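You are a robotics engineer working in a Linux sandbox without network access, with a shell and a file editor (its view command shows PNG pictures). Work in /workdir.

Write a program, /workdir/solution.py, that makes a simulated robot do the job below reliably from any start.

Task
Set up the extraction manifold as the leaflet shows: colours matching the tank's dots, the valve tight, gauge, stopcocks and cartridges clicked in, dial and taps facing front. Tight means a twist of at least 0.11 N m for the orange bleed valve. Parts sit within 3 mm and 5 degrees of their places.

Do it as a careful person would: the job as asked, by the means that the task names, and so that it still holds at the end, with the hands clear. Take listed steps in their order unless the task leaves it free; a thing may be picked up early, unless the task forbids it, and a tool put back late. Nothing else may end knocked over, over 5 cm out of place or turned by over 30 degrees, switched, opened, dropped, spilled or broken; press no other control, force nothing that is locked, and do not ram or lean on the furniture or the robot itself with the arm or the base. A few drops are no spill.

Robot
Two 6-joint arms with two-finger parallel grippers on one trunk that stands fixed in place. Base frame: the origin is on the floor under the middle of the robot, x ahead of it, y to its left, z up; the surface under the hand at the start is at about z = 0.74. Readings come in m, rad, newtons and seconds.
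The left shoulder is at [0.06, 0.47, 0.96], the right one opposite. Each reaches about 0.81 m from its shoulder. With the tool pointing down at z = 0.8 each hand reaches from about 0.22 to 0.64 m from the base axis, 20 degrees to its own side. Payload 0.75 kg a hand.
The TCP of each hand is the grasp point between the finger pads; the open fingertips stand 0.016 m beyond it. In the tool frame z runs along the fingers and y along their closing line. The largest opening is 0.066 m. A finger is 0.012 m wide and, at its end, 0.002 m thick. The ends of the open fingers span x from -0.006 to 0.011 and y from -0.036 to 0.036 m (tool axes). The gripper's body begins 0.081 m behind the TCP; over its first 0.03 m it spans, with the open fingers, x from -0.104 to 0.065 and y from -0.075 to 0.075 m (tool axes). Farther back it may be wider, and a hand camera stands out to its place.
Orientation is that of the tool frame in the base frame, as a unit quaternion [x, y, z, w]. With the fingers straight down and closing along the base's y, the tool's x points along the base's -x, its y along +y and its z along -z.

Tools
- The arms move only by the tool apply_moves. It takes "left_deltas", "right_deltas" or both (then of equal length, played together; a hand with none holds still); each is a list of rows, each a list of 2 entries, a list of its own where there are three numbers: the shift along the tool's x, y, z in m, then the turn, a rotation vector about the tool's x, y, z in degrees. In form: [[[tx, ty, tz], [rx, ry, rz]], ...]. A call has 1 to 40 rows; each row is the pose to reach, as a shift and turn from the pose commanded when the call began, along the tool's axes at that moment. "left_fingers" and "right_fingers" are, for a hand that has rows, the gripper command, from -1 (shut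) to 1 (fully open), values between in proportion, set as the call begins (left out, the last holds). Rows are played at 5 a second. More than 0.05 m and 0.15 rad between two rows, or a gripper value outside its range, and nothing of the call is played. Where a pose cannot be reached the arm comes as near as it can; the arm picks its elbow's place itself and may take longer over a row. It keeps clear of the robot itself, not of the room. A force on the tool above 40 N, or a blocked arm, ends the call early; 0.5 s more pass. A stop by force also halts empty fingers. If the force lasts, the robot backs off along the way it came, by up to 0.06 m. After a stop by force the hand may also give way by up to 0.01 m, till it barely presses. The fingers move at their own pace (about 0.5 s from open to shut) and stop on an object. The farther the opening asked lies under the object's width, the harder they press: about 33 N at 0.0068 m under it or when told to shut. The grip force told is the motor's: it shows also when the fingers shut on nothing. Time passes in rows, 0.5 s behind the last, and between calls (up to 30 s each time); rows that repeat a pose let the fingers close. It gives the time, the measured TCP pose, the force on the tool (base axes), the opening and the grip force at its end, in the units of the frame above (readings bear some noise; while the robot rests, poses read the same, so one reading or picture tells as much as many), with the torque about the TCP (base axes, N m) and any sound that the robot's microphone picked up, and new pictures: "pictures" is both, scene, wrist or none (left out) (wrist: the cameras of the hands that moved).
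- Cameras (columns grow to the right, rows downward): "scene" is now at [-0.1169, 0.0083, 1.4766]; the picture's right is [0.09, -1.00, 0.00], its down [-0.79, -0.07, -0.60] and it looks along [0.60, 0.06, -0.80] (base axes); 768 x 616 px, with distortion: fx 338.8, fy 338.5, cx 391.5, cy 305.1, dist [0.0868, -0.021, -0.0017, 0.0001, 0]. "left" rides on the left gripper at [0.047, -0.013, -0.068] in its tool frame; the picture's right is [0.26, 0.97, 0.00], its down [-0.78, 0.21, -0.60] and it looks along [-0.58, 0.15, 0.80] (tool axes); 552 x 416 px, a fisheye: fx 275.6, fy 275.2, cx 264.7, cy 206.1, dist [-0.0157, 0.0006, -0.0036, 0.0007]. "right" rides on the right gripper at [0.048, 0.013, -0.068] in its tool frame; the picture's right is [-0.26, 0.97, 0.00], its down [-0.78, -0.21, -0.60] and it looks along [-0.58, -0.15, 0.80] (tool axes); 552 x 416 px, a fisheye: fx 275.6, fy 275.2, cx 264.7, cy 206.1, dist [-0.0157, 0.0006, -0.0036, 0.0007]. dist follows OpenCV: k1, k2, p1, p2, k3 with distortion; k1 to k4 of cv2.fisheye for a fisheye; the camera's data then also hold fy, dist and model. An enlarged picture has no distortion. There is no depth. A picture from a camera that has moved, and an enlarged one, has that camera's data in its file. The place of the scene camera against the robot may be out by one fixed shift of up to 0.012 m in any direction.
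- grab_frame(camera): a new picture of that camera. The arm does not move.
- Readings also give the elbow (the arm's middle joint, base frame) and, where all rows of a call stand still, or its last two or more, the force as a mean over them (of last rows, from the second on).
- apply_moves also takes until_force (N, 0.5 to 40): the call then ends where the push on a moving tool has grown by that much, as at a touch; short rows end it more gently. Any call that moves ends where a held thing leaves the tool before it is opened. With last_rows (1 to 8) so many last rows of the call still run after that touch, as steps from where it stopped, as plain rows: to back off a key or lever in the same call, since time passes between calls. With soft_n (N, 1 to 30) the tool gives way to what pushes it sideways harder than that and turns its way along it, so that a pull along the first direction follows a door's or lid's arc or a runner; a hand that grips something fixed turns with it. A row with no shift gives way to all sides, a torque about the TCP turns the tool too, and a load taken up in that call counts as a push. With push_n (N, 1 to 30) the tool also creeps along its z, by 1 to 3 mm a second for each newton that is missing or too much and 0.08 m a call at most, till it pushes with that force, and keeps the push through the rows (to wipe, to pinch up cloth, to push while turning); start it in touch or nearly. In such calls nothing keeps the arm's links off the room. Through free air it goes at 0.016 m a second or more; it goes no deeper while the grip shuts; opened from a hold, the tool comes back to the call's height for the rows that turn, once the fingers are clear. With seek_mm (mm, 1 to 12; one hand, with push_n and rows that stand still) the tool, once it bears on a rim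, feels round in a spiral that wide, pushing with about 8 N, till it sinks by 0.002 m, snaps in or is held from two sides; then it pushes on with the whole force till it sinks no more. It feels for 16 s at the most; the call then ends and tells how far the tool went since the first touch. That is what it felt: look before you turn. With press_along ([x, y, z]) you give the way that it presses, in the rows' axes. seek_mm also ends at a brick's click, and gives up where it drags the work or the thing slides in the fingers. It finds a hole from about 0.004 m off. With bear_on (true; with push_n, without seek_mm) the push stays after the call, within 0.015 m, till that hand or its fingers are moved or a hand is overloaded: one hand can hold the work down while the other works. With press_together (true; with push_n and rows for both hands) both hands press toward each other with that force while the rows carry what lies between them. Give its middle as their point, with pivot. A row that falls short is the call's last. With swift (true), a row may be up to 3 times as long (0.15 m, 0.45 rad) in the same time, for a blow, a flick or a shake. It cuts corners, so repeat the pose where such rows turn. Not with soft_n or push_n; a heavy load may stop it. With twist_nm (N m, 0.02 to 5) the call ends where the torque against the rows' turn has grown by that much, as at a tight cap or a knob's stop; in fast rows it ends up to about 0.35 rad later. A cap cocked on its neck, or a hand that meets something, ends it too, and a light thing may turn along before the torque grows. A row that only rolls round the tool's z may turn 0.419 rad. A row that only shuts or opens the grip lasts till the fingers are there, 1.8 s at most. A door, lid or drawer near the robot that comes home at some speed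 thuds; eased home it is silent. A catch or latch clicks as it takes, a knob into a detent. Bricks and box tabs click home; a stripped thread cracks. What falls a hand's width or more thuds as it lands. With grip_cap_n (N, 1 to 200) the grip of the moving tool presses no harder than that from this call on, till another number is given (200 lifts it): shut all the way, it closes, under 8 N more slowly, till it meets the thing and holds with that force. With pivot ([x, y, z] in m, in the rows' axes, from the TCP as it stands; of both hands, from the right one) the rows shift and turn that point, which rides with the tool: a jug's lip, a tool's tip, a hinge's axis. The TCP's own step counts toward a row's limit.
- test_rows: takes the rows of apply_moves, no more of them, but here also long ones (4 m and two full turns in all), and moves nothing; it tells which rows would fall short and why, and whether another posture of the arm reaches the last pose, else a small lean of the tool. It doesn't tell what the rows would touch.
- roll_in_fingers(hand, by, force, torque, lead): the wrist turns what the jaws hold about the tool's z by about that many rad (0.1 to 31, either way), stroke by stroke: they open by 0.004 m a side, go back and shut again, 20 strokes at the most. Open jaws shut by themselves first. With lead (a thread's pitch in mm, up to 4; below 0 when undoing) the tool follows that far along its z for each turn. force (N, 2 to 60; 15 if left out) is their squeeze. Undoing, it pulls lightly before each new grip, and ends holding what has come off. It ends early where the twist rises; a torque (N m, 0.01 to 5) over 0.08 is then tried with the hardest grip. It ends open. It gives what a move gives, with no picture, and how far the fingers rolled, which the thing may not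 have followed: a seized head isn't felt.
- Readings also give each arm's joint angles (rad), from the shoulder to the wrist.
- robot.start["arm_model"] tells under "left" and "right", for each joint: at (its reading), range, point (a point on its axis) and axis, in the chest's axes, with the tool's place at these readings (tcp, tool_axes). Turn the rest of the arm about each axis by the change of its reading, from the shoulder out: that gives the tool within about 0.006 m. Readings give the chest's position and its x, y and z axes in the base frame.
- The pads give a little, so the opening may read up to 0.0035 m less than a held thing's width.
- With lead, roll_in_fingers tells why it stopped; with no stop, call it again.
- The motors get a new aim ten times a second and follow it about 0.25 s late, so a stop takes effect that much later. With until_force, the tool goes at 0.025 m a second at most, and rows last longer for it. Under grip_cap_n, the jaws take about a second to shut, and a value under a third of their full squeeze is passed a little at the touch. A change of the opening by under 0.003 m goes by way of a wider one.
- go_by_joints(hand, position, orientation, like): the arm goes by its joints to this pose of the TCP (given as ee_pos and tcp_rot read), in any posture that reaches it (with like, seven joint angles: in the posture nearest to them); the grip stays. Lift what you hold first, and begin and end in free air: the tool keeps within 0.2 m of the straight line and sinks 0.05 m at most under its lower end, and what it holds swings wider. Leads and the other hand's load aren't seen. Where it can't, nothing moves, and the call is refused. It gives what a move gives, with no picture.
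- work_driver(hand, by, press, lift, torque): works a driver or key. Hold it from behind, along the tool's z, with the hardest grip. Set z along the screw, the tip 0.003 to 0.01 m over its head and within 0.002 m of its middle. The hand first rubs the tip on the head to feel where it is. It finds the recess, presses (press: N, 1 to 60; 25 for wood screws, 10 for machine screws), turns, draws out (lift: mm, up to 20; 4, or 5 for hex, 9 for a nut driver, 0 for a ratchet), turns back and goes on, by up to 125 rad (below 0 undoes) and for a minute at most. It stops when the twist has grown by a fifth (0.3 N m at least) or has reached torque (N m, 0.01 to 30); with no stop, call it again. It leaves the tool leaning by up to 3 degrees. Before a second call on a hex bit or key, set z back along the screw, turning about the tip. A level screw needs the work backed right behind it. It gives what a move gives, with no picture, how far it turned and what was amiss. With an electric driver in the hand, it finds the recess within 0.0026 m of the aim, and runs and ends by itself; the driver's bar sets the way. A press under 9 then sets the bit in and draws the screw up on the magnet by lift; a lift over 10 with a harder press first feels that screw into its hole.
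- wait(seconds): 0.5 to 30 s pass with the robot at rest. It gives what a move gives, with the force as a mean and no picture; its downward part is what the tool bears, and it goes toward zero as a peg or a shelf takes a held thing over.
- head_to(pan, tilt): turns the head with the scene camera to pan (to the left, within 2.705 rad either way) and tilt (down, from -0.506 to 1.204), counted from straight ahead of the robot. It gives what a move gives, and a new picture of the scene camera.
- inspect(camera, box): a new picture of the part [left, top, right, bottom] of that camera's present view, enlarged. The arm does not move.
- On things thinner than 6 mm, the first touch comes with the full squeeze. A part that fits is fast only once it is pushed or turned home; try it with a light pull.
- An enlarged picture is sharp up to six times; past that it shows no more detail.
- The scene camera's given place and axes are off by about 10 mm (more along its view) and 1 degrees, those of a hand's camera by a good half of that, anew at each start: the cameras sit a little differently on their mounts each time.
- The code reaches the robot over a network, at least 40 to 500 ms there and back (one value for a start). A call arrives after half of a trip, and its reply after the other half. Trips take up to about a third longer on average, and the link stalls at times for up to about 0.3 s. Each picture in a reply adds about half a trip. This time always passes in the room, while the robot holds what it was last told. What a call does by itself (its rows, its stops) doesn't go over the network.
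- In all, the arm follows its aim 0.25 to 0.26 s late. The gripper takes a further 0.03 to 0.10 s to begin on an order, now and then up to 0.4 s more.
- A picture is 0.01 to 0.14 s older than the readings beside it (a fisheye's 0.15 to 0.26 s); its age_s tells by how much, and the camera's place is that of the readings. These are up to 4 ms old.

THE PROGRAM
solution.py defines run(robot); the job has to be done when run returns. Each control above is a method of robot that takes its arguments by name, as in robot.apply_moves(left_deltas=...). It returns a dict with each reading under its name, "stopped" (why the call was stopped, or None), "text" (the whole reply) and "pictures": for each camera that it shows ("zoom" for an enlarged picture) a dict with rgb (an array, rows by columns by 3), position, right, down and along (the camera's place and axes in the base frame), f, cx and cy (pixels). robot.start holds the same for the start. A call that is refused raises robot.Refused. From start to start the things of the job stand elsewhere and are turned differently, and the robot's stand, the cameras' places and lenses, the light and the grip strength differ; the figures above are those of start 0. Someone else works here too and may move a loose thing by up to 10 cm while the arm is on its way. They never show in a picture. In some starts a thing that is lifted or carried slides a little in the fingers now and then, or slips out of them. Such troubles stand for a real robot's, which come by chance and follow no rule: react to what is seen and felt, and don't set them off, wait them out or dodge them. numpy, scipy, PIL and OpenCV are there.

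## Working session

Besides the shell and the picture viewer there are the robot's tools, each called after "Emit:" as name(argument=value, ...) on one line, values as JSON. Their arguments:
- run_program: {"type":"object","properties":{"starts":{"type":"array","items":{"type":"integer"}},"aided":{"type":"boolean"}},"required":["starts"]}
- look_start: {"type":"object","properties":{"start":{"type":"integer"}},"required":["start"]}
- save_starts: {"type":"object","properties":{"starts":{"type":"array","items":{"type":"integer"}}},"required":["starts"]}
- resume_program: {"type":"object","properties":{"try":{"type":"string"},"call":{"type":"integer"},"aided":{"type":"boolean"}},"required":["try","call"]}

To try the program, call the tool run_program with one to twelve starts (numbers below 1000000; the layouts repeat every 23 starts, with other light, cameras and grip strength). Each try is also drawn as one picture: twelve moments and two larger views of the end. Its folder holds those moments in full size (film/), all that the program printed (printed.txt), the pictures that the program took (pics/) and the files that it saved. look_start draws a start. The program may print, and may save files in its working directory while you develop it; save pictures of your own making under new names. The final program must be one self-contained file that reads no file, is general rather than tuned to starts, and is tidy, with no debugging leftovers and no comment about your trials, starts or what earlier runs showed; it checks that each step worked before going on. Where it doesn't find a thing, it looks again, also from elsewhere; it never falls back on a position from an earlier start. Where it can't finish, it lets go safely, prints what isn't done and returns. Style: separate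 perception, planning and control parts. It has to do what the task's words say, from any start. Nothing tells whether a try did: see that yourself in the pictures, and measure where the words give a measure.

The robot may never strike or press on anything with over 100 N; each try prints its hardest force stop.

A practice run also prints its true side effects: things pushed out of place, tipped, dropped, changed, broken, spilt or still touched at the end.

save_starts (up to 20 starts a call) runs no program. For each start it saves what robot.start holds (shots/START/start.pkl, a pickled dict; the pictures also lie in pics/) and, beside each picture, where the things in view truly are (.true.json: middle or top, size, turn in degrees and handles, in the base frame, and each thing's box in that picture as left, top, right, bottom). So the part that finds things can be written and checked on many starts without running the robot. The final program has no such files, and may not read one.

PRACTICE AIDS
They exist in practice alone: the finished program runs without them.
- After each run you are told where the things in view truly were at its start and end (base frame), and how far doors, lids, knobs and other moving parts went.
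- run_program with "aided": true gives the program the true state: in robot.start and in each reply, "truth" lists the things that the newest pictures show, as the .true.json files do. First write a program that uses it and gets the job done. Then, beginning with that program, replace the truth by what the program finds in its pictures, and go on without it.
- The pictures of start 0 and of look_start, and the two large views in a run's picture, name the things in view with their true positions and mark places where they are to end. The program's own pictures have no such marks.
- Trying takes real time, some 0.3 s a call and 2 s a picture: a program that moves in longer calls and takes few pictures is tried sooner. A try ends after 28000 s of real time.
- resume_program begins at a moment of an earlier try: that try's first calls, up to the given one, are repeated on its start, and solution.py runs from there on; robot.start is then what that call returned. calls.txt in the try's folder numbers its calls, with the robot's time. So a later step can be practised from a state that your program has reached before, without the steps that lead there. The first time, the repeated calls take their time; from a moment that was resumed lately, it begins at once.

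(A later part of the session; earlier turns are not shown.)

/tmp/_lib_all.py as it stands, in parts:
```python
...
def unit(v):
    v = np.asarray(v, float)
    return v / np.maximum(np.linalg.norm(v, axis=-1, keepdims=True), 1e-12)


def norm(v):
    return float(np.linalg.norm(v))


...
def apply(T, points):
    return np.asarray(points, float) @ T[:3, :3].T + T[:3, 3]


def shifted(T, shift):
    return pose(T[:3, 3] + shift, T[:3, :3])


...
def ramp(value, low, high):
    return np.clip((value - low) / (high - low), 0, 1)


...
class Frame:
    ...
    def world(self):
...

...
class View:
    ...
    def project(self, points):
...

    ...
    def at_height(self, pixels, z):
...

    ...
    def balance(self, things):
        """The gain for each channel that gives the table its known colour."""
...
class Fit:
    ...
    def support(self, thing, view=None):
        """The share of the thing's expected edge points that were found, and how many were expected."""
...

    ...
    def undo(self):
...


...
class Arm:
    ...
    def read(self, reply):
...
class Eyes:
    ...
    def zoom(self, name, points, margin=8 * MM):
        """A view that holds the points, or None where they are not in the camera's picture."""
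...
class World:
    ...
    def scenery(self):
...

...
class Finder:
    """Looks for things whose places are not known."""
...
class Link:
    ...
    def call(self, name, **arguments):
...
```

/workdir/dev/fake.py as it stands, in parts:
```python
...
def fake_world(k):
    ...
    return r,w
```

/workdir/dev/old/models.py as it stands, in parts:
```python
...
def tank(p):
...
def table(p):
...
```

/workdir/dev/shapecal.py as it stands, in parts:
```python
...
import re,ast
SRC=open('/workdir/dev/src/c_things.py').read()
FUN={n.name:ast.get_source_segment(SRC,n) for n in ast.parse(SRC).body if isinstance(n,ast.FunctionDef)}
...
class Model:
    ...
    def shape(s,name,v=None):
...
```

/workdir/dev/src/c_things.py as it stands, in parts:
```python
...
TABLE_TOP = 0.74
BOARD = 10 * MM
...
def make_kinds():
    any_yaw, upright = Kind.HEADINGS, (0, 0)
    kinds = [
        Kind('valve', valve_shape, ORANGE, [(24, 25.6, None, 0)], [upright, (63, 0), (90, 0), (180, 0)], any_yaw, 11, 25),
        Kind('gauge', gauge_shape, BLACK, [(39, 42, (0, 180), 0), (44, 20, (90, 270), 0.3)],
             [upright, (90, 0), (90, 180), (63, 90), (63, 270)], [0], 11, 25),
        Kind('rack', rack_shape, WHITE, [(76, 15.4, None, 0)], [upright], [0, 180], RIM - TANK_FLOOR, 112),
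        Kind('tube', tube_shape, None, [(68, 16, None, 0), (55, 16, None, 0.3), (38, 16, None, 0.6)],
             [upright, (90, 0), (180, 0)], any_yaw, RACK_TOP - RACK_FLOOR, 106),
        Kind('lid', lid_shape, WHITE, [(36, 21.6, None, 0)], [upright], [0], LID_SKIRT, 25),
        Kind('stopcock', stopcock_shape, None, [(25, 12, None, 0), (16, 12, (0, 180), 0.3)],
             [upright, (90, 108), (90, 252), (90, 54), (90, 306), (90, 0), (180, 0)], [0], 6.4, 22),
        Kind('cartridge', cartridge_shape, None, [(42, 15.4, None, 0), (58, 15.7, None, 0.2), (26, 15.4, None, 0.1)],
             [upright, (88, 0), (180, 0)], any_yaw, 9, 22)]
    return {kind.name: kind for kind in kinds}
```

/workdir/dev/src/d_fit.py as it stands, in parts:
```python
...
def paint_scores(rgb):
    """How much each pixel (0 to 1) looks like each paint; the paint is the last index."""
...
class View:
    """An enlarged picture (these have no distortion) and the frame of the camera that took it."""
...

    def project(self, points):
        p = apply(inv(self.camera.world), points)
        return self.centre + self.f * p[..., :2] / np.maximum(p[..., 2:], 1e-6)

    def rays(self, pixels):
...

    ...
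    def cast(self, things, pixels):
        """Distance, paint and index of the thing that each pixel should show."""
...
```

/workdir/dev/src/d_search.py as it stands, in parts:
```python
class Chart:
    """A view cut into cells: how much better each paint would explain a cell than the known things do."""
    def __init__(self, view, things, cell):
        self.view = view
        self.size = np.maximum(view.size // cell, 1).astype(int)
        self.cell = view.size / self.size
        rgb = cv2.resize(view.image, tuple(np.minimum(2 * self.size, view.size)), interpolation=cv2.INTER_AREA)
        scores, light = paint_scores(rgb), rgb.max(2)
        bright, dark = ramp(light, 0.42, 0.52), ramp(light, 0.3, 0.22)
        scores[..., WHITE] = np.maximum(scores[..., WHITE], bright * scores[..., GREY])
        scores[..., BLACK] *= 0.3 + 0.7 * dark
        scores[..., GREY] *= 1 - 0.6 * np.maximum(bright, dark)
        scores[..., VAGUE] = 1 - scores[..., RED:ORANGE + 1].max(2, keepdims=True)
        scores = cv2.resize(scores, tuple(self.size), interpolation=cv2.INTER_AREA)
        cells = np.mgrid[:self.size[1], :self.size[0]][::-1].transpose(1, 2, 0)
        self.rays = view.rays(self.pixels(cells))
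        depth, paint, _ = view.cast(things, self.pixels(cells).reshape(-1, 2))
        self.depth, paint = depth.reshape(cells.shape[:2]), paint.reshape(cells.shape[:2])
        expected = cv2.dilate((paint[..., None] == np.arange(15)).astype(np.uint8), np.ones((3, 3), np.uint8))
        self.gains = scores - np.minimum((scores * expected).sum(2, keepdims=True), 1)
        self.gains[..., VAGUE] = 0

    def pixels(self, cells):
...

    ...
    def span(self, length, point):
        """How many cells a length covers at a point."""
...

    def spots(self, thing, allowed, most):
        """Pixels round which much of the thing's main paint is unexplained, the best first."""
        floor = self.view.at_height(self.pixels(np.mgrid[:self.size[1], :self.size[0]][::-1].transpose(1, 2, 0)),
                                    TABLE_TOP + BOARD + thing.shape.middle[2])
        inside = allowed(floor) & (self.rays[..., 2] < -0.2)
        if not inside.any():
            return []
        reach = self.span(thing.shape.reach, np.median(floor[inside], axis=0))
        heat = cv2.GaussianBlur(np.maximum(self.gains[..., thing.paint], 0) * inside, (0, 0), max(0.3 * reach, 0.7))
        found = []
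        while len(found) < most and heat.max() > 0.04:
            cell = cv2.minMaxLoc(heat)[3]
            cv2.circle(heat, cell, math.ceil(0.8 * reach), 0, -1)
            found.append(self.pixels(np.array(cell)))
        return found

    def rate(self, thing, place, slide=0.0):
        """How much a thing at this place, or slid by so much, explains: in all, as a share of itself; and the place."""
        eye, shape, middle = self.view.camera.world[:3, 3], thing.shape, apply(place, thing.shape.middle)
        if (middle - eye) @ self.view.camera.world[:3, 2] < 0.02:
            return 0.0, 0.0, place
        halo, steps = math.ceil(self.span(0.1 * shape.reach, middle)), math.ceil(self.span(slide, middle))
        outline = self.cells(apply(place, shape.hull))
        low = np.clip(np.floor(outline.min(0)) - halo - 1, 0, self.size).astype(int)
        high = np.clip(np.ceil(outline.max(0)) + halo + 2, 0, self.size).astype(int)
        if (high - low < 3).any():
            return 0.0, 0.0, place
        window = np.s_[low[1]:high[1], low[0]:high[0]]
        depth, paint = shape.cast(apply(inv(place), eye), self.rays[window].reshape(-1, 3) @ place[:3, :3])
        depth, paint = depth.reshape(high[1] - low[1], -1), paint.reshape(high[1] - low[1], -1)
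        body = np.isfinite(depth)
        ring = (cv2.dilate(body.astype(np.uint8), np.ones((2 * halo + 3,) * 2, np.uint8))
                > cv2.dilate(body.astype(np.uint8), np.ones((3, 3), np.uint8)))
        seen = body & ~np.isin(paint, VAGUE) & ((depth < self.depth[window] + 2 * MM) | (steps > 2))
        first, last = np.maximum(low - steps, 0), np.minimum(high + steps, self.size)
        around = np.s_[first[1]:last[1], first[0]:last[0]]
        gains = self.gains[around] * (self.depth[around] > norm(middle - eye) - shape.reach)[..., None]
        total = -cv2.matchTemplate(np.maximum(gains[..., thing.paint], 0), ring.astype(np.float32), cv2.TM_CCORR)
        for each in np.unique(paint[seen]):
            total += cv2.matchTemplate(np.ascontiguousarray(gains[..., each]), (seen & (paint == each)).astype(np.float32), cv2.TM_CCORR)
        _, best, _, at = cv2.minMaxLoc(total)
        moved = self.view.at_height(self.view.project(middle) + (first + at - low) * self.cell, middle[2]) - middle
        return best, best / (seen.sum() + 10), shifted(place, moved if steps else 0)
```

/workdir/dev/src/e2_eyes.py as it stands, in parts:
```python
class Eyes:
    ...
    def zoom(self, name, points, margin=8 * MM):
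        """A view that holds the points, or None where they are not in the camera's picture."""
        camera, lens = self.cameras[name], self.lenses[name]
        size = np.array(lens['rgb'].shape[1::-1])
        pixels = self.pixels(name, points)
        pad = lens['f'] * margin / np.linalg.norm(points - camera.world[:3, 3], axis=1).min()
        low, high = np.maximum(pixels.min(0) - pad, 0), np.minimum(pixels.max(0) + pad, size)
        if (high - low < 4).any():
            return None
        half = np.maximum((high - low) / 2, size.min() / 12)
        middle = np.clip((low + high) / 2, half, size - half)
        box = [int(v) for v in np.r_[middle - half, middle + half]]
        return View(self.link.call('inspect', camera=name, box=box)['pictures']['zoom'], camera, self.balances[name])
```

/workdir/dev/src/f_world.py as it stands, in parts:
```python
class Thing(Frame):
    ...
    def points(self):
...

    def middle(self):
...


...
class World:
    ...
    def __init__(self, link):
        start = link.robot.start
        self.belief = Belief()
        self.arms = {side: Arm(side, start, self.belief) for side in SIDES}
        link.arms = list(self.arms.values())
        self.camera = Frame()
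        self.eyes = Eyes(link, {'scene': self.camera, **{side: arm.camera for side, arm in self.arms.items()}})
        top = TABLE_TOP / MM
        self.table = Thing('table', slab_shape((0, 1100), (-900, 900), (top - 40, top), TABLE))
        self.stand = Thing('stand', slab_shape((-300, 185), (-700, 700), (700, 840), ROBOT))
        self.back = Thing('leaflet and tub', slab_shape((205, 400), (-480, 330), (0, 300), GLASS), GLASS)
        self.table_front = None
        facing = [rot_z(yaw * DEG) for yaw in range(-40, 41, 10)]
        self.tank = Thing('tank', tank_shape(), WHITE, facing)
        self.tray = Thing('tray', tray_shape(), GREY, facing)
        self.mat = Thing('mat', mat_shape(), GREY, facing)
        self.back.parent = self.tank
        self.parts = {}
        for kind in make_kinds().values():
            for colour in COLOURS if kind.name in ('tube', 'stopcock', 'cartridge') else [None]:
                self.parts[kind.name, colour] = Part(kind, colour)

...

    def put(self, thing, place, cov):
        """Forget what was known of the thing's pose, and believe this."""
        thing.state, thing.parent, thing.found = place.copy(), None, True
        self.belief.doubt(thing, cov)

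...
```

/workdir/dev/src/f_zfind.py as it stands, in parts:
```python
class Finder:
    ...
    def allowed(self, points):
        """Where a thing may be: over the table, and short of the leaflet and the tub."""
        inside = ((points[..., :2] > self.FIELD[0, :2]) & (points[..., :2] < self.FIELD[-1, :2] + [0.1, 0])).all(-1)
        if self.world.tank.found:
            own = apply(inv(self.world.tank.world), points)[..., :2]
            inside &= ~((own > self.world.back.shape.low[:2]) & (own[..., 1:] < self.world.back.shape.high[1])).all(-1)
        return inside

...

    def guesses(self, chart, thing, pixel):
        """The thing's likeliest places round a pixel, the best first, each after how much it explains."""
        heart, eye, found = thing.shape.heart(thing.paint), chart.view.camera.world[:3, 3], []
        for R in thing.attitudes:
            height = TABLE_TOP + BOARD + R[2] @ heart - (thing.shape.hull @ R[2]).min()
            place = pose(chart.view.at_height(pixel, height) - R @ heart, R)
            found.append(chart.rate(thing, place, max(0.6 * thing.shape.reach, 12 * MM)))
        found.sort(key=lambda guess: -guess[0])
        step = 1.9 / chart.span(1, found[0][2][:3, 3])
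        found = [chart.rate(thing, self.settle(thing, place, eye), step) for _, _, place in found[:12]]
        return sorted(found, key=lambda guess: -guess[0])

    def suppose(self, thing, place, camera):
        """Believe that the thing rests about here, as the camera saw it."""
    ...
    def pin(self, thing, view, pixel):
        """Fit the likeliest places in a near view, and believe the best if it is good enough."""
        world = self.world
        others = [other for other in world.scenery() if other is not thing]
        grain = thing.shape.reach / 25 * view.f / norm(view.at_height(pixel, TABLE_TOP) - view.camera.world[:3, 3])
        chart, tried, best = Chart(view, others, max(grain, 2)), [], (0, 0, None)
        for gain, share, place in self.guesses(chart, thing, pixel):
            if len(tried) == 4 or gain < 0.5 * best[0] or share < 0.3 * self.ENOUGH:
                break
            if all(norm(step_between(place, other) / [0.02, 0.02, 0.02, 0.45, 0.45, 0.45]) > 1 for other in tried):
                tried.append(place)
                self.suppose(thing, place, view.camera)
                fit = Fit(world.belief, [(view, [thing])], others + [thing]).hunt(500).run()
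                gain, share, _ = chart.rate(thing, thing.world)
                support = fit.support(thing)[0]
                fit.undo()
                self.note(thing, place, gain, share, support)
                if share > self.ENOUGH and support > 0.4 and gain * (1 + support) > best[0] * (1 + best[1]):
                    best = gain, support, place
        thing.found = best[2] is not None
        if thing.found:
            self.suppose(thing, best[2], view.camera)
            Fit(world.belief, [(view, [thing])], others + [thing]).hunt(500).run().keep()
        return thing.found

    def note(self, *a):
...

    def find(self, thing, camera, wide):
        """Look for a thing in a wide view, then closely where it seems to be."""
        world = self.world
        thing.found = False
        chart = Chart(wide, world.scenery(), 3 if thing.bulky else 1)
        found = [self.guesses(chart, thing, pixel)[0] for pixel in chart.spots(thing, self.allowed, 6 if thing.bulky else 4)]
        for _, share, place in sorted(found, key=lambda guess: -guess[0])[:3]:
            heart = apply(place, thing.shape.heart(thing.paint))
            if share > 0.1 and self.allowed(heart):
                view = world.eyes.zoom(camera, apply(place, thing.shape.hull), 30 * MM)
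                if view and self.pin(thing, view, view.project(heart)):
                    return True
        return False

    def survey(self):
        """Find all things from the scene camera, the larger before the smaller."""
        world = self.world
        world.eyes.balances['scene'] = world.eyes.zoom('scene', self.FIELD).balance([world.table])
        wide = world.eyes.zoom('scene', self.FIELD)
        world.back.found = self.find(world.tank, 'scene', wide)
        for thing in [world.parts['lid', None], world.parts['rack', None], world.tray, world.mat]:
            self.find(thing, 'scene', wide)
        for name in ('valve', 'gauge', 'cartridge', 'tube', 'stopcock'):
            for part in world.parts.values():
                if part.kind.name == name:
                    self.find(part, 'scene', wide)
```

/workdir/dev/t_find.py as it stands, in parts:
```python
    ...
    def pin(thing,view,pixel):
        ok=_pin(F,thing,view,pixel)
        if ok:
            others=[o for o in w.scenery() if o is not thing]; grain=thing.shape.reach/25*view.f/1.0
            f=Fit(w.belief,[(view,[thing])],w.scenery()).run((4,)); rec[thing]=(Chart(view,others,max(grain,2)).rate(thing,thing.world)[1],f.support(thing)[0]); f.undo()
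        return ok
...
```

View /tmp/m.png

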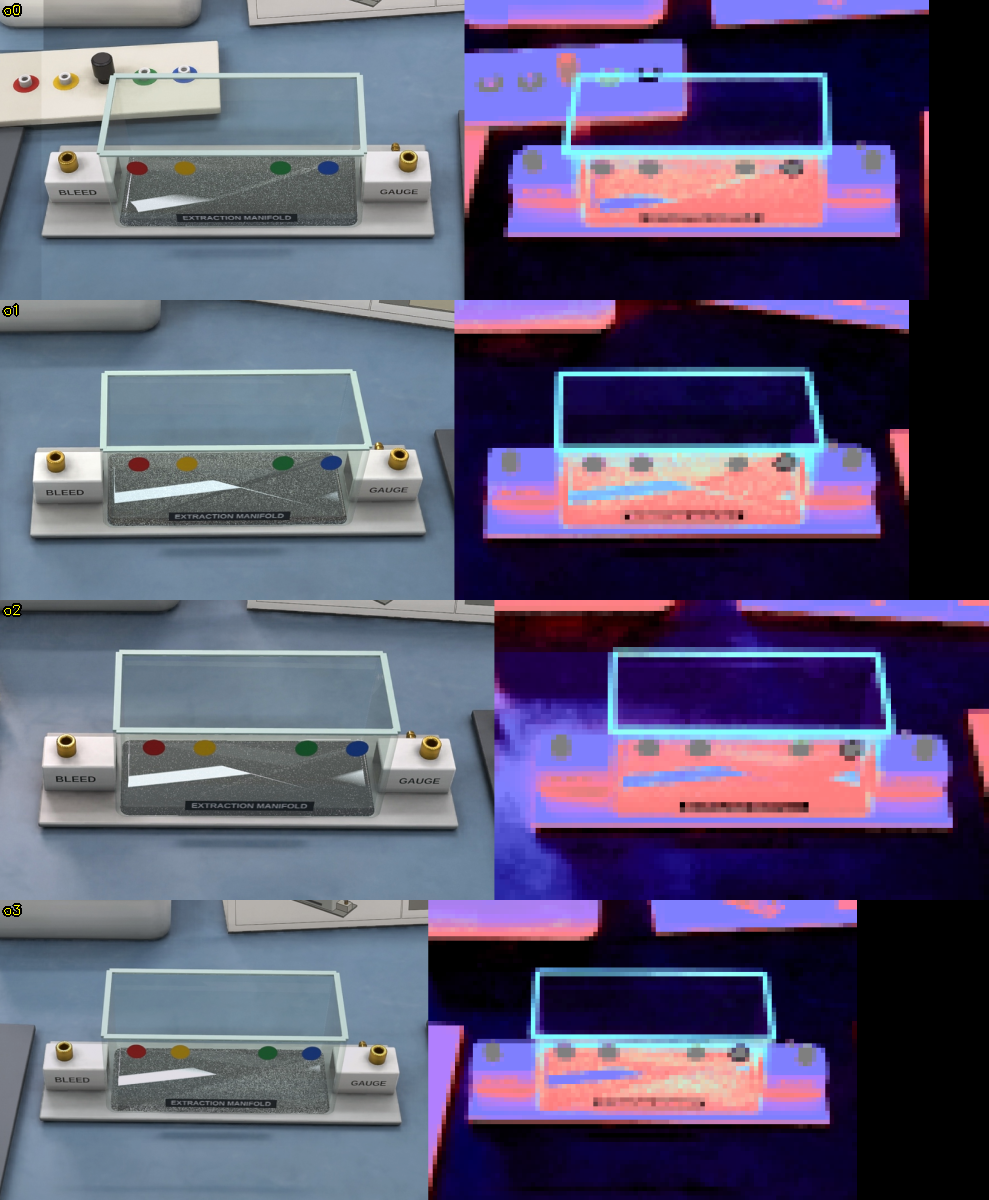

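```bash
cd /workdir; python - <<'E'
p='dev/src/d_search.py'; s=open(p).read()
s=s.replace("""        bright, dark = ramp(light, 0.42, 0.52), ramp(light, 0.3, 0.22)
        scores[..., WHITE] = np.maximum(scores[..., WHITE], bright * scores[..., GREY])
""","""        bright, dark = ramp(light, 0.42, 0.52), ramp(light, 0.3, 0.22)
        glare = bright * scores[..., WHITE] * ramp((rgb[..., 2] - rgb[..., 0]) / (light + 0.01), 0.07, 0.15)
        scores[..., TABLE] = np.maximum(scores[..., TABLE], glare)
        scores[..., WHITE] = np.maximum(scores[..., WHITE], bright * scores[..., GREY]) - glare
""")
s=s.replace("""        scores = cv2.resize(scores, tuple(self.size), interpolation=cv2.INTER_AREA)
""","""        self.scores = scores = cv2.resize(scores, tuple(self.size), interpolation=cv2.INTER_AREA)
""")
s=s.replace("""    def spots(self, thing, allowed, most):
        \"\"\"Pixels round which much of the thing's main paint is unexplained, the best first.\"\"\"
        floor = self.view.at_height(self.pixels(np.mgrid[:self.size[1], :self.size[0]][::-1].transpose(1, 2, 0)),
                                    TABLE_TOP + BOARD + thing.shape.middle[2])
""","""    def table(self):
        \"\"\"The corners of the table as far as it is seen.\"\"\"
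        blue = cv2.morphologyEx((self.scores[..., TABLE] > 0.6).astype(np.uint8), cv2.MORPH_OPEN, np.ones((3, 3), np.uint8))
        outline = max(cv2.findContours(blue, cv2.RETR_EXTERNAL, cv2.CHAIN_APPROX_SIMPLE)[0], key=cv2.contourArea)
        return cv2.convexHull(self.view.at_height(self.pixels(outline[:, 0]), TABLE_TOP)[:, :2].astype(np.float32))[:, 0]

    def spots(self, thing, allowed, most):
        \"\"\"Pixels round which much of the thing's main paint is unexplained, the best first.\"\"\"
        floor = self.view.at_height(self.pixels(self.grid), TABLE_TOP + thing.shape.middle[2])
""")
s=s.replace("""        cells = np.mgrid[:self.size[1], :self.size[0]][::-1].transpose(1, 2, 0)
""","""        self.grid = cells = np.mgrid[:self.size[1], :self.size[0]][::-1].transpose(1, 2, 0)
""")
s=s.replace("self.span(0.1 * shape.reach, middle)","self.span(2 * MM + 0.04 * shape.reach, middle)")
open(p,'w').write(s)
p='dev/src/f_zfind.py'; s=open(p).read()
s=s.replace("""        inside = ((points[..., :2] > self.FIELD[0, :2]) & (points[..., :2] < self.FIELD[-1, :2] + [0.1, 0])).all(-1)
""","""        inside = self.world.inland(points) > 10 * MM
""")
s=s.replace("""        wide = world.eyes.zoom('scene', self.FIELD)
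""","""        wide = world.eyes.zoom('scene', self.FIELD)
        world.outline = Chart(wide, [], 3).table()
""")
s=s.replace("""    def guesses(self, chart, thing, pixel):""","""    def odds(self, thing, place):
        \"\"\"A part likelier stands than lies, and likeliest in a holder.\"\"\"
        tray = self.world.tray
        if place[2, 2] < 0.9:
            return 1.0 if place[2, 2] > -0.9 else 0.8
        held = tray.found and np.linalg.norm(apply(tray.world, tray.shape.base) - place[:3, 3], axis=1).min() < 4 * MM
        return 1.4 if held else 1.1

    def guesses(self, chart, thing, pixel, every=1):""")
s=s.replace("for R in thing.attitudes:","for R in thing.attitudes[::every]:")
s=s.replace("""        return sorted(found, key=lambda guess: -guess[0])
""","""        return sorted(found, key=lambda guess: -guess[0] * self.odds(thing, guess[2]))
""")
s=s.replace("found.sort(key=lambda guess: -guess[0])","found.sort(key=lambda guess: -guess[0] * self.odds(thing, guess[2]))")
s=s.replace("self.guesses(chart, thing, pixel)[0] for pixel","self.guesses(chart, thing, pixel, 1 if thing.bulky else 3)[0] for pixel")
s=s.replace("[], (0, 0, None)","[], (0, None)").replace("gain < 0.5 * best[0]","3.5 * gain < best[0]")
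s=s.replace("""                support = fit.support(thing)[0]
                fit.undo()
                self.note(thing, place, gain, share, support)
                if share > self.ENOUGH and support > 0.4 and gain * (1 + support) > best[0] * (1 + best[1]):
                    best = gain, support, place
        thing.found = best[2] is not None
""","""                support = fit.support(thing)[0]
                worth = gain * (1 + support) * self.odds(thing, thing.world)
                fit.undo()
                self.note(thing, place, gain, share, support)
                if share > self.ENOUGH and support > 0.45 and worth > best[0]:
                    best = worth, place
        thing.found = best[1] is not None
""").replace("self.suppose(thing, best[2], view.camera)","self.suppose(thing, best[1], view.camera)")
s=s.replace("thing.shape.reach / 25","thing.shape.reach / (40 if thing.bulky else 25)")
open(p,'w').write(s)
p='dev/src/f_world.py'; s=open(p).read()
s=s.replace("        self.table_front = None\n","        self.outline = None\n")
s=s.replace("""    def put(self, thing""","""    def inland(self, points):
        \"\"\"How far points are from the edge of the table; below zero beyond it.\"\"\"
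        inward = unit(np.roll(self.outline, -1, 0) - self.outline)[:, ::-1] * [-1, 1]
        return (points[..., :2] @ inward.T - (self.outline * inward).sum(1)).min(-1)

    def put(self, thing""")
open(p,'w').write(s)
p='dev/src/c_things.py'; s=open(p).read()
s=s.replace("[upright, (90, 0), (180, 0)], any_yaw, RACK","[upright, (90, 0)], any_yaw, RACK").replace("(90, 0), (180, 0)], [0], 6.4","(90, 0)], [0], 6.4")
open(p,'w').write(s)
E
sed -i 's/grain=thing.shape.reach\/25/grain=thing.shape.reach\/(40 if thing.bulky else 25)/' dev/t_find.py
(python dev/t_find.py 0 24 2 3 4 5 > /tmp/a.txt 2>&1 &  python dev/t_find.py 29 7 31 32 33 34 > /tmp/b.txt 2>&1; wait); cat /tmp/a.txt /tmp/b.txt | cut -c1-170
```

```text
Still running in the background as job /tmp/bash_jobs.1000/38abaeb4e4f1 (pid 4638).
```

```bash
cat /tmp/a.txt /tmp/b.txt | cut -c1-170; top -bn1 | head -12; env | grep -i thread; nproc
```

```text
top - 20:23:21 up  3:09,  0 users,  load average: 2.98, 2.68, 1.64
Tasks: 77 total, 3 running, 74 sleep, 0 d-sleep, 0 stopped, 0 zombie
%Cpu(s): 95.5 us,  2.3 sy,  0.0 ni,  0.0 id,  0.0 wa,  0.0 hi,  0.0 si,  2.3 st 
MiB Mem :   3987.3 total,   2893.3 free,    747.7 used,    565.9 buff/cache     
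MiB Swap:      0.0 total,      0.0 free,      0.0 used.   3239.5 avail Mem 

  PID USER      PR  NI    VIRT    RES    SHR S  %CPU  %MEM     TIME+ COMMAND
 4643 agent     20   0  608836 257592  54656 R 120.0   6.3   9:14.46 python3.13
 4644 agent     20   0  581540 228676  54664 R  76.8   5.6   9:12.94 python3.13
 4667 agent     20   0    8484   5556   3300 R   4.8   0.1   0:00.01 top
    1 root      10 -10   68096  13296   9636 S   0.0   0.3   0:55.03 process_a+
    2 root      20   0       0      0      0 S   0.0   0.0   0:00.00 kthreadd
2
```

```bash
sleep 100; cat /tmp/a.txt /tmp/b.txt | cut -c1-170; kill -- -$(cat /tmp/bash_jobs.1000/38abaeb4e4f1/pid); cd /workdir; export OPENBLAS_NUM_THREADS=1; python -m cProfile -s tottime dev/t_find.py 2 | head -42 | cut -c1-150
```

```text
== 0 97s pics 36 bias [-5.  4.  0.] tank [ 0.977 -0.21   0.74 ] tank NO tray 0.72/0.78 mat 0.55/0.96 min share 0.61 sup 0.81
  MISSING yellow stopcock
   blue cartridge err [-0. -0.  0.] tilt 86/88 dyaw 179 0.75/0.82
  MISSING gauge
== 24 91s pics 28 bias [-15.   6.   0.] tank [ 0.519 -0.085  0.74 ] tank 0.69/0.92 tray 0.70/0.72 mat 0.41/0.42 min share 0.38 sup 0.40
  MISSING lid
   blue tube err [-198.  -43.  -31.] tilt 90/0 dyaw -48 0.38/0.40
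  MISSING blue stopcock
  MISSING gauge
== 2 115s pics 33 bias [-2. -7.  0.] tank [ 0.935 -0.122  0.74 ] tank NO tray 0.75/0.84 mat 0.76/0.94 min share 0.51 sup 0.73
  MISSING yellow stopcock
  MISSING gauge
   valve err [0. 2. 1.] tilt 56/58 dyaw -42 0.92/0.73
== 3 105s pics 26 bias [10. 23.  0.] tank [ 0.489 -0.067  0.74 ] tank 0.64/0.98 tray 0.69/0.83 mat 0.79/0.88 min share 0.58 sup 0.59
   blue tube err [-142.  -78.  -30.] tilt 98/0 dyaw 151 0.58/0.59
   yellow stopcock err [ 3. -3. -1.] tilt 0/0 dyaw 1 0.79/0.87
  MISSING blue stopcock
  MISSING gauge
== 4 90s pics 24 bias [29.  4. -1.] tank [0.567 0.016 0.741] tank 0.53/0.88 tray 0.70/0.76 mat 0.68/0.93 min share 0.46 sup 0.68
   rack err [40. 10. -3.] tilt 8/7 dyaw -1 0.85/0.96
   lid err [36.  4.  1.] tilt 1/0 dyaw -2 0.89/0.93
   blue cartridge err [1. 0. 0.] tilt 86/88 dyaw 178 0.59/0.68
== 5 78s pics 31 bias [10. -4.  0.] tank [0.933 0.062 0.74 ] tank NO tray 0.71/0.72 mat NO min share 0.60 sup 0.50
   blue stopcock err [ 1.  1. -0.] tilt 91/90 dyaw 1 0.78/0.50
  MISSING gauge
== 29 103s pics 39 bias [-11. -13.   0.] tank [0.57  0.514 0.74 ] tank NO tray 0.74/0.76 mat 0.64/0.51 min share 0.69 sup 0.79
  MISSING rack
  MISSING lid
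  MISSING yellow tube
  MISSING red stopcock
  MISSING green stopcock
  MISSING gauge
== 7 105s pics 46 bias [ -4.   2. -10.] tank [0.473 0.063 0.74 ] tank NO tray NO mat NO min share 0.53 sup 0.48
  MISSING lid
  MISSING yellow tube
  MISSING valve
== 31 115s pics 35 bias [18. 15.  0.] tank [0.447 0.248 0.74 ] tank NO tray 0.74/0.68 mat 0.37/0.66 min share 0.71 sup 0.80
  MISSING rack
  MISSING lid
   red stopcock err [ 0. -1. -1.] tilt 90/90 dyaw -179 0.87/0.82
  MISSING gauge
== 32 106s pics 33 bias [ 16. -12.   0.] tank [0.557 0.297 0.74 ] tank NO tray 0.75/0.78 mat 0.87/0.91 min share 0.67 sup 0.73
   green stopcock err [-1.  2. -1.] tilt 90/90 dyaw 179 0.89/0.75
  MISSING gauge
== 33 78s pics 20 bias [  5. -17.  -0.] tank [ 0.541 -0.056  0.74 ] tank 0.60/0.98 tray 0.71/0.78 mat 0.54/0.79 min share 0.65 sup 0.85
  MISSING gauge
== 34 85s pics 37 bias [14.  5. -0.] tank [0.952 0.149 0.74 ] tank NO tray NO mat 0.53/0.55 min share 0.32 sup 0.58
   rack err [24.  6. -4.] tilt 2/0 dyaw -1 0.84/0.89
  MISSING yellow stopcock
   gauge err [  36. -156.  -21.] tilt 62/0 dyaw 152 0.68/0.58
== 2 66s pics 33 bias [-2. -7.  0.] tank [ 0.935 -0.122  0.74 ] tank NO tray 0.75/0.84 mat 0.76/0.94 min share 0.51 sup 0.73
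  MISSING yellow stopcock
  MISSING gauge
   valve err [0. 2. 1.] tilt 56/58 dyaw -42 0.92/0.73
         4114484 function calls (4074151 primitive calls) in 70.190 seconds

   Ordered by: internal time

   ncalls  tottime  percall  cumtime  percall filename:lineno(function)
     7695    9.975    0.001   16.872    0.002 _lib_all.py:271(cast)
   132010    8.986    0.000    8.986    0.000 {method 'reduce' of 'numpy.ufunc' objects}
    15281    8.581    0.001    8.581    0.001 {matchTemplate}
      651    4.457    0.007   14.819    0.023 _lib_all.py:747(cast)
     4866    3.169    0.001   25.437    0.005 _lib_all.py:998(rate)
     4520    2.660    0.001    3.035    0.001 _lib_all.py:548(hue_near)
      565    2.246    0.004    6.705    0.012 _lib_all.py:543(paint_scores)
    10145    1.932    0.000    1.932    0.000 {dilate}
      225    1.623    0.007    1.623    0.007 {GaussianBlur}
       67    1.554    0.023   21.005    0.314 _lib_all.py:945(__init__)
    16489    1.203    0.000    1.825    0.000 _lib_all.py:539(ramp)
      173    0.972    0.006    0.975    0.006 _shape_base_impl.py:676(dstack)
      337    0.956    0.003    0.956    0.003 {resize}
    52028    0.849    0.000    0.884    0.000 _lib_all.py:82(apply)
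     9510    0.842    0.000    1.672    0.000 _arraysetops_impl.py:908(_in1d)
    38683    0.777    0.000    1.490    0.000 _lib_all.py:78(inv)
    28599    0.658    0.000    0.667    0.000 _methods.py:98(_clip)
    18362    0.616    0.000    0.793    0.000 shape_base.py:295(hstack)
       53    0.587    0.011    0.836    0.016 _lib_all.py:1190(inland)
    33530    0.575    0.000    1.016    0.000 _linalg.py:2623(norm)
     9159    0.559    0.000    1.438    0.000 _lib_all.py:703(rays)
      173    0.514    0.003    6.889    0.040 _lib_all.py:818(likeness)
    61192    0.502    0.000    0.685    0.000 _twodim_base_impl.py:176(eye)
      200    0.477    0.002    0.482    0.002 _arraypad_impl.py:85(_pad_simple)
     7695    0.460    0.000    0.460    0.000 {method 'argmin' of 'numpy.ndarray' objects}
      468    0.414    0.001    2.945    0.006 _lib_all.py:904(_round)
      890    0.399    0.000    1.085    0.001 _lib_all.py:260(distance)
    58837    0.378    0.000    1.038    0.000 _lib_all.py:70(pose)
    11528    0.364    0.000    1.181    0.000 _lib_all.py:699(project)
      173    0.339    0.002    6.211    0.036 _lib_all.py:734(paints_within)
    50988    0.299    0.000    0.299    0.000 {method 'astype' of 'numpy.ndarray' objects}
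    13113    0.294    0.000    0.892    0.000 _lib_all.py:25(unit)
        7    0.251    0.036    1.915    0.274 _lib_all.py:492(__init__)bash: kill: (-4638) - No such process
```

```bash
cd /workdir; export OPENBLAS_NUM_THREADS=1; cat > /tmp/a.py <<'E'
exec(open('/workdir/dev/fake.py').read())
fs=[]
for k in (0,24,29,7,31,34):
    r,w=fake_world(k); F=Finder(w); w.eyes.balances['scene']=w.eyes.zoom('scene',F.FIELD).balance([w.table]); v=w.eyes.zoom('scene',F.FIELD); w.outline=Chart(v,[],3).table()
    im=np.clip(v.image[:,:,::-1]*255,0,255).astype(np.uint8).copy(); cv2.polylines(im,[v.project(np.c_[w.outline,np.full(len(w.outline),.74)]).astype(np.int32)],True,(0,255,0))
    c=Chart(v,w.scenery(),2)
    for t,col in ((w.tank,(255,0,255)),(w.tray,(0,255,255)),(w.parts['gauge',None],(0,0,255))):
        for p in c.spots(t,F.allowed,6): cv2.circle(im,tuple(p.astype(int)),4,col,1)
    g=cv2.resize(c.gains[...,[WHITE,BLACK,GREY]]*127+127,tuple(v.size),interpolation=cv2.INTER_NEAREST)
    fs.append('/tmp/o%d.png'%k); cv2.imwrite(fs[-1],np.hstack([im,g]).astype(np.uint8)); print(v.size,v.f)
cv2.imwrite('/tmp/m.png',np.vstack([cv2.imread(f)[:,:1536] for f in fs]))
E
python /tmp/a.py
```

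```text
[768 211] 363.67905722202886
[768 212] 363.895879257366
[768 208] 358.68767989378523
[768 222] 380.3595059625898
[768 226] 391.76175003266616
[768 237] 409.89715354763445
```

View /tmp/m.png

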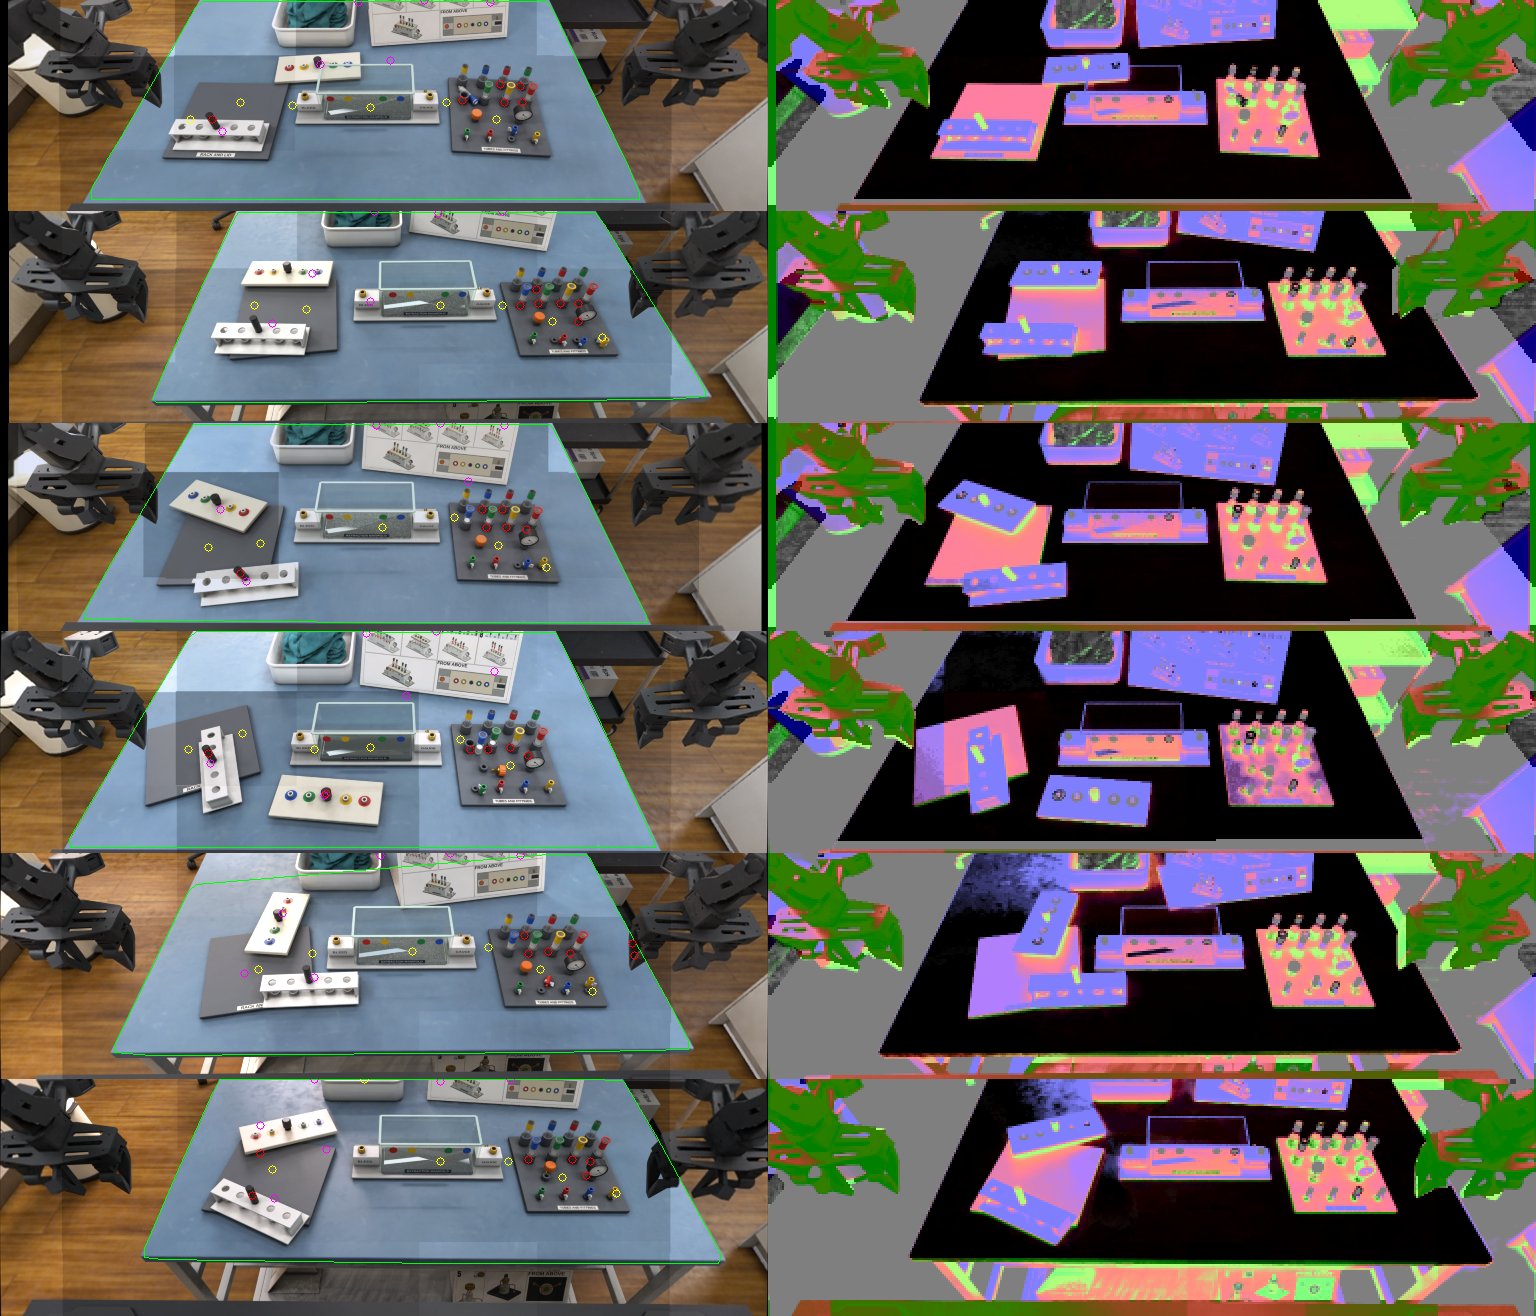

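```bash
cd /workdir; export OPENBLAS_NUM_THREADS=1; cat > dev/src/d_search.py <<'E'


class Chart:
    """A view cut into cells: how much better each paint would explain a cell than the known things do."""

    def __init__(self, view, things, cell):
        self.view = view
        self.size = np.maximum(view.size // cell, 1).astype(int)
        self.cell = view.size / self.size
        self.grid = self.pixels(np.mgrid[:self.size[1], :self.size[0]][::-1].transpose(1, 2, 0))
        self.rays = view.rays(self.grid)
        depth, paint, _ = view.cast(things, self.grid.reshape(-1, 2))
        self.depth, paint = depth.reshape(self.size[::-1]), paint.reshape(self.size[::-1])
        rgb = cv2.resize(view.image, tuple(2 * self.size if cell > 2.5 else self.size), interpolation=cv2.INTER_AREA)
        scores, light = paint_scores(rgb), rgb.max(2) + 0.01
        glare = scores[..., WHITE] * ramp(light, 0.45, 0.55) * ramp((rgb[..., 2] - rgb[..., 0]) / light, 0.07, 0.15)
        scores[..., TABLE] = np.maximum(scores[..., TABLE], glare)
        scores[..., WHITE] -= glare
        expected = (paint[..., None] == np.arange(15)).astype(np.uint8)
        board = paint == GREY
        if board.sum() > 50:
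            shade = light / np.median(cv2.resize(light, tuple(self.size))[board])
            bright, dark = ramp(shade, 1.15, 1.35), ramp(shade, 0.85, 0.65)
            scores[..., WHITE] = np.maximum(scores[..., WHITE], bright * scores[..., GREY])
            scores[..., BLACK] = np.maximum(0.3 * scores[..., BLACK], dark * np.maximum(scores[..., BLACK], scores[..., GREY]))
            scores[..., GREY] *= 1 - 0.7 * np.maximum(bright, dark)
            holders = view.camera.world[2, 3] + self.rays[..., 2] * self.depth > TABLE_TOP + BOARD + MM
            expected[board & holders, BLACK] = 1
        scores[..., VAGUE] = 1 - scores[..., RED:ORANGE + 1].max(2, keepdims=True)
        self.scores = cv2.resize(scores, tuple(self.size), interpolation=cv2.INTER_AREA)
        explained = np.einsum('yxp,yxp->yx', self.scores, cv2.dilate(expected, np.ones((3, 3), np.uint8)))
        self.gains = self.scores.transpose(2, 0, 1) - np.minimum(explained, 1)

    def pixels(self, cells):
        return (cells + 0.5) * self.cell - 0.5

    def span(self, length, point):
        """How many cells a length covers at a point."""
        return length * self.view.f / self.cell[0] / norm(point - self.view.camera.world[:3, 3])

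    def table(self):
        """The corners of the table as far as it is seen."""
        blue = cv2.morphologyEx((self.scores[..., TABLE] > 0.6).astype(np.uint8), cv2.MORPH_OPEN, np.ones((3, 3), np.uint8))
        outline = max(cv2.findContours(blue, cv2.RETR_EXTERNAL, cv2.CHAIN_APPROX_SIMPLE)[0], key=cv2.contourArea)
        return cv2.convexHull(self.view.at_height(self.pixels(outline[:, 0]), TABLE_TOP)[:, :2].astype(np.float32))[:, 0]

    def spots(self, thing, allowed):
        """Pixels round which much of the thing's main paint is unexplained, the best first."""
        gain = np.maximum(self.gains[thing.paint], 0) * (self.rays[..., 2] < -0.2)
        some = gain > 0.05
        floor = self.view.at_height(self.grid[some], TABLE_TOP + thing.shape.middle[2])
        inside = allowed(floor)
        if not inside.any():
            return []
        gain[some] *= inside
        reach = self.span(thing.shape.reach, np.median(floor[inside], axis=0))
        heat, found = cv2.GaussianBlur(gain, (0, 0), max(0.25 * reach, 0.7)), []
        least = max(0.05, 0.15 * heat.max())
        while len(found) < 10 and heat.max() > least:
            cell = cv2.minMaxLoc(heat)[3]
            cv2.circle(heat, cell, math.ceil(0.8 * reach), 0, -1)
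            found.append(self.pixels(np.array(cell)))
        return found

    def rate(self, thing, place, slide=0.0):
        """How much a thing at this place, or slid by so much, explains: in all, as a share of itself; and the place."""
        camera, shape, middle = self.view.camera.world, thing.shape, apply(place, thing.shape.middle)
        if (middle - camera[:3, 3]) @ camera[:3, 2] < 0.02:
            return 0.0, 0.0, place
        halo, steps = (math.ceil(self.span(length, middle)) for length in (2 * MM + 0.04 * shape.reach, slide))
        pixels = self.view.project(np.vstack([middle, apply(place, shape.hull)]))
        low = np.clip(np.floor(pixels.min(0) / self.cell) - halo - 1, 0, self.size).astype(int)
        high = np.clip(np.ceil(pixels.max(0) / self.cell) + halo + 1, 0, self.size).astype(int)
        if (high - low < 3).any():
            return 0.0, 0.0, place
        window = np.s_[low[1]:high[1], low[0]:high[0]]
        depth, paint = shape.cast(apply(inv(place), camera[:3, 3]), self.rays[window].reshape(-1, 3) @ place[:3, :3])
        depth, paint = depth.reshape(high[1] - low[1], -1), paint.reshape(high[1] - low[1], -1)
        body = np.isfinite(depth).astype(np.uint8)
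        ring = cv2.dilate(body, np.ones((2 * halo + 3,) * 2, np.uint8)) - cv2.dilate(body, np.ones((3, 3), np.uint8))
        paint[(body == 0) | (paint == HOLE) | ((depth > self.depth[window] + 2 * MM) & (steps <= 2))] = UNKNOWN
        first, last = np.maximum(low - steps, 0), np.minimum(high + steps, self.size)
        around = np.s_[first[1]:last[1], first[0]:last[0]]
        unhidden = self.depth[around] > norm(middle - camera[:3, 3]) - shape.reach
        total = -cv2.matchTemplate(np.maximum(self.gains[thing.paint][around], 0) * unhidden, ring.astype(np.float32), cv2.TM_CCORR)
        for each in np.flatnonzero(np.bincount(paint.ravel())[1:]) + 1:
            total += cv2.matchTemplate(self.gains[each][around] * unhidden, (paint == each).astype(np.float32), cv2.TM_CCORR)
        _, best, _, at = cv2.minMaxLoc(total)
        moved = self.view.at_height(pixels[0] + (first + at - low) * self.cell, middle[2]) - middle
        return best, best / (np.count_nonzero(paint) + 10), shifted(place, moved if steps else 0)
E
python - <<'E'
p='dev/src/f_zfind.py'; s=open(p).read()
s=s.replace("""        inside = self.world.inland(points) > 10 * MM
""","""        inside = (self.world.inland(points) > 10 * MM) & (points[..., 0] < 0.85)
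""")
s=s.replace("max(0.6 * thing.shape.reach, 12 * MM)","slide * thing.shape.reach").replace("def guesses(self, chart, thing, pixel, every=1)","def guesses(self, chart, thing, pixel, slide, every)")
s=s.replace("found[:12]]","found[:12 // every]]")
s=s.replace("in self.guesses(chart, thing, pixel):","in self.guesses(chart, thing, pixel, 0.2 if thing.bulky else 0.6, 1):")
s=s.replace("""        chart = Chart(wide, world.scenery(), 3 if thing.bulky else 1)
        found = [self.guesses(chart, thing, pixel, 1 if thing.bulky else 3)[0] for pixel in chart.spots(thing, self.allowed, 6 if thing.bulky else 4)]
""","""        chart = Chart(wide, world.scenery(), 3 if thing.bulky else 1.5)
        every = max(1, len(thing.attitudes) // 24)
        found = [self.guesses(chart, thing, pixel, 0.8, every)[0] for pixel in chart.spots(thing, self.allowed)]
""")
s=s.replace("""        world.back.found = self.find(world.tank, 'scene', wide)
""","""        world.back.found = self.find(world.tank, 'scene', wide)
        wide = world.eyes.zoom('scene', world.tank.world[:3, 3] + [[-0.22, -0.56, 0], [-0.22, 0.56, 0], [0.25, 0, 0.08]])
""")
s=s.replace("('valve', 'gauge', 'cartridge', 'tube', 'stopcock')","('valve', 'cartridge', 'stopcock', 'tube', 'gauge')")
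open(p,'w').write(s)
p='dev/src/d_fit.py'; s=open(p).read()
s=s.replace("""    def project(self, points):""","""    def crop(self, points, margin):
        \"\"\"Keep only what lies within the margin round the points.\"\"\"
        pixels = self.project(points)
        pad = 20 + self.f * margin / np.linalg.norm(points - self.camera.world[:3, 3], axis=1).min()
        low = np.clip(pixels.min(0) - pad, 0, self.size - 16).astype(int)
        high = np.clip(pixels.max(0) + pad, low + 16, self.size).astype(int)
        self.image, self.centre, self.size = self.image[low[1]:high[1], low[0]:high[0]].copy(), self.centre - low, high - low
        return self

    def project(self, points):""")
open(p,'w').write(s)
p='dev/src/e2_eyes.py'; s=open(p).read()
s=s.replace("""        return View(self.link.call('inspect', camera=name, box=box)['pictures']['zoom'], camera, self.balances[name])""","""        picture = self.link.call('inspect', camera=name, box=box)['pictures']['zoom']
        return View(picture, camera, self.balances[name]).crop(points, margin)""")
open(p,'w').write(s)
E
(timeout 280 python -u dev/t_find.py 0 24 2 3 4 5 > /tmp/a.txt 2>&1 &  timeout 280 python -u dev/t_find.py 29 7 31 32 33 34 > /tmp/b.txt 2>&1; wait); cat /tmp/a.txt /tmp/b.txt | cut -c1-170
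```

```text
== 0 50s pics 37 bias [-4.  6.  0.] tank [0.483 0.068 0.74 ] tank NO tray 0.84/0.79 mat 0.61/0.96 min share 0.62 sup 0.82
  MISSING yellow tube
  MISSING yellow stopcock
  MISSING yellow cartridge
   blue cartridge err [-0. -0.  0.] tilt 86/88 dyaw 179 0.76/0.82
  MISSING gauge
== 24 50s pics 30 bias [-9.  9.  0.] tank [ 0.525 -0.081  0.74 ] tank 0.60/0.90 tray 0.83/0.70 mat NO min share 0.70 sup 0.80
  MISSING lid
  MISSING gauge
== 2 52s pics 22 bias [ -1. -10.  -0.] tank [0.54 0.1  0.74] tank 0.64/0.98 tray 0.85/0.83 mat 0.93/0.96 min share 0.53 sup 0.73
  MISSING gauge
   valve err [0. 2. 1.] tilt 56/58 dyaw -42 0.93/0.73
== 3 49s pics 26 bias [ 7. 25.  0.] tank [ 0.486 -0.065  0.74 ] tank 0.64/0.98 tray 0.82/0.83 mat 0.90/0.88 min share 0.70 sup 0.74
   lid err [-6. 26. -1.] tilt 0/0 dyaw 1 0.90/0.96
   yellow stopcock err [ 3. -3. -1.] tilt 0/0 dyaw 1 0.75/0.87
  MISSING gauge
== 4 38s pics 34 bias [33.  2.  0.] tank [0.572 0.017 0.74 ] tank NO tray 0.82/0.80 mat 0.92/0.98 min share 0.47 sup 0.50
   rack err [43.  7.  2.] tilt 8/7 dyaw -1 0.85/0.95
   lid err [42.  3.  5.] tilt 1/0 dyaw -2 0.88/0.92
   yellow tube err [ -47. -115.    0.] tilt 2/0 dyaw -5 0.54/0.50
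  MISSING red stopcock
  MISSING yellow cartridge
   blue cartridge err [ 2. -0.  0.] tilt 87/88 dyaw 178 0.63/0.69
== 5 26s pics 21 bias [15. -5.  0.] tank [ 0.604 -0.045  0.74 ] tank 0.57/0.86 tray 0.83/0.72 mat 0.67/0.84 min share 0.58 sup 0.48
   rack err [26. -1. -5.] tilt 1/0 dyaw -1 0.89/0.88
   lid err [25. -5. -2.] tilt 0/0 dyaw -0 0.89/0.97
   blue stopcock err [ 0.  1. -0.] tilt 91/90 dyaw 1 0.79/0.48
  MISSING gauge
== 29 42s pics 25 bias [ -2. -14.   0.] tank [0.487 0.046 0.74 ] tank 0.53/0.90 tray 0.85/0.73 mat 0.94/0.95 min share 0.62 sup 0.77
  MISSING gauge
== 7 59s pics 37 bias [14.  6. -0.] tank [0.373 0.247 0.74 ] tank NO tray 0.75/0.86 mat 0.85/0.94 min share 0.50 sup 0.45
   yellow tube err [ -57. -109.    1.] tilt 2/0 dyaw 0 0.50/0.45
  MISSING yellow stopcock
  MISSING yellow cartridge
  MISSING gauge
   valve err [ 2.  0. -3.] tilt 67/90 dyaw 161 0.79/0.52
== 31 55s pics 30 bias [-9. 11.  0.] tank [ 0.525 -0.03   0.74 ] tank 0.52/0.88 tray 0.84/0.67 mat 0.66/0.77 min share 0.72 sup 0.70
  MISSING lid
   red stopcock err [-1. -0.  4.] tilt 92/90 dyaw -180 0.84/0.70
  MISSING gauge
== 32 53s pics 33 bias [11. -8. -0.] tank [0.548 0.004 0.74 ] tank NO tray 0.85/0.76 mat 0.94/0.91 min share 0.55 sup 0.61
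   yellow tube err [ -50. -120.    0.] tilt 1/0 dyaw -0 0.55/0.61
  MISSING yellow cartridge
   green stopcock err [-2.  1. -0.] tilt 90/90 dyaw -180 0.88/0.76
  MISSING gauge
== 33 31s pics 23 bias [  6. -19.  -0.] tank [ 0.541 -0.057  0.741] tank 0.64/0.98 tray 0.83/0.80 mat 0.65/0.80 min share 0.65 sup 0.85
  MISSING gauge
```

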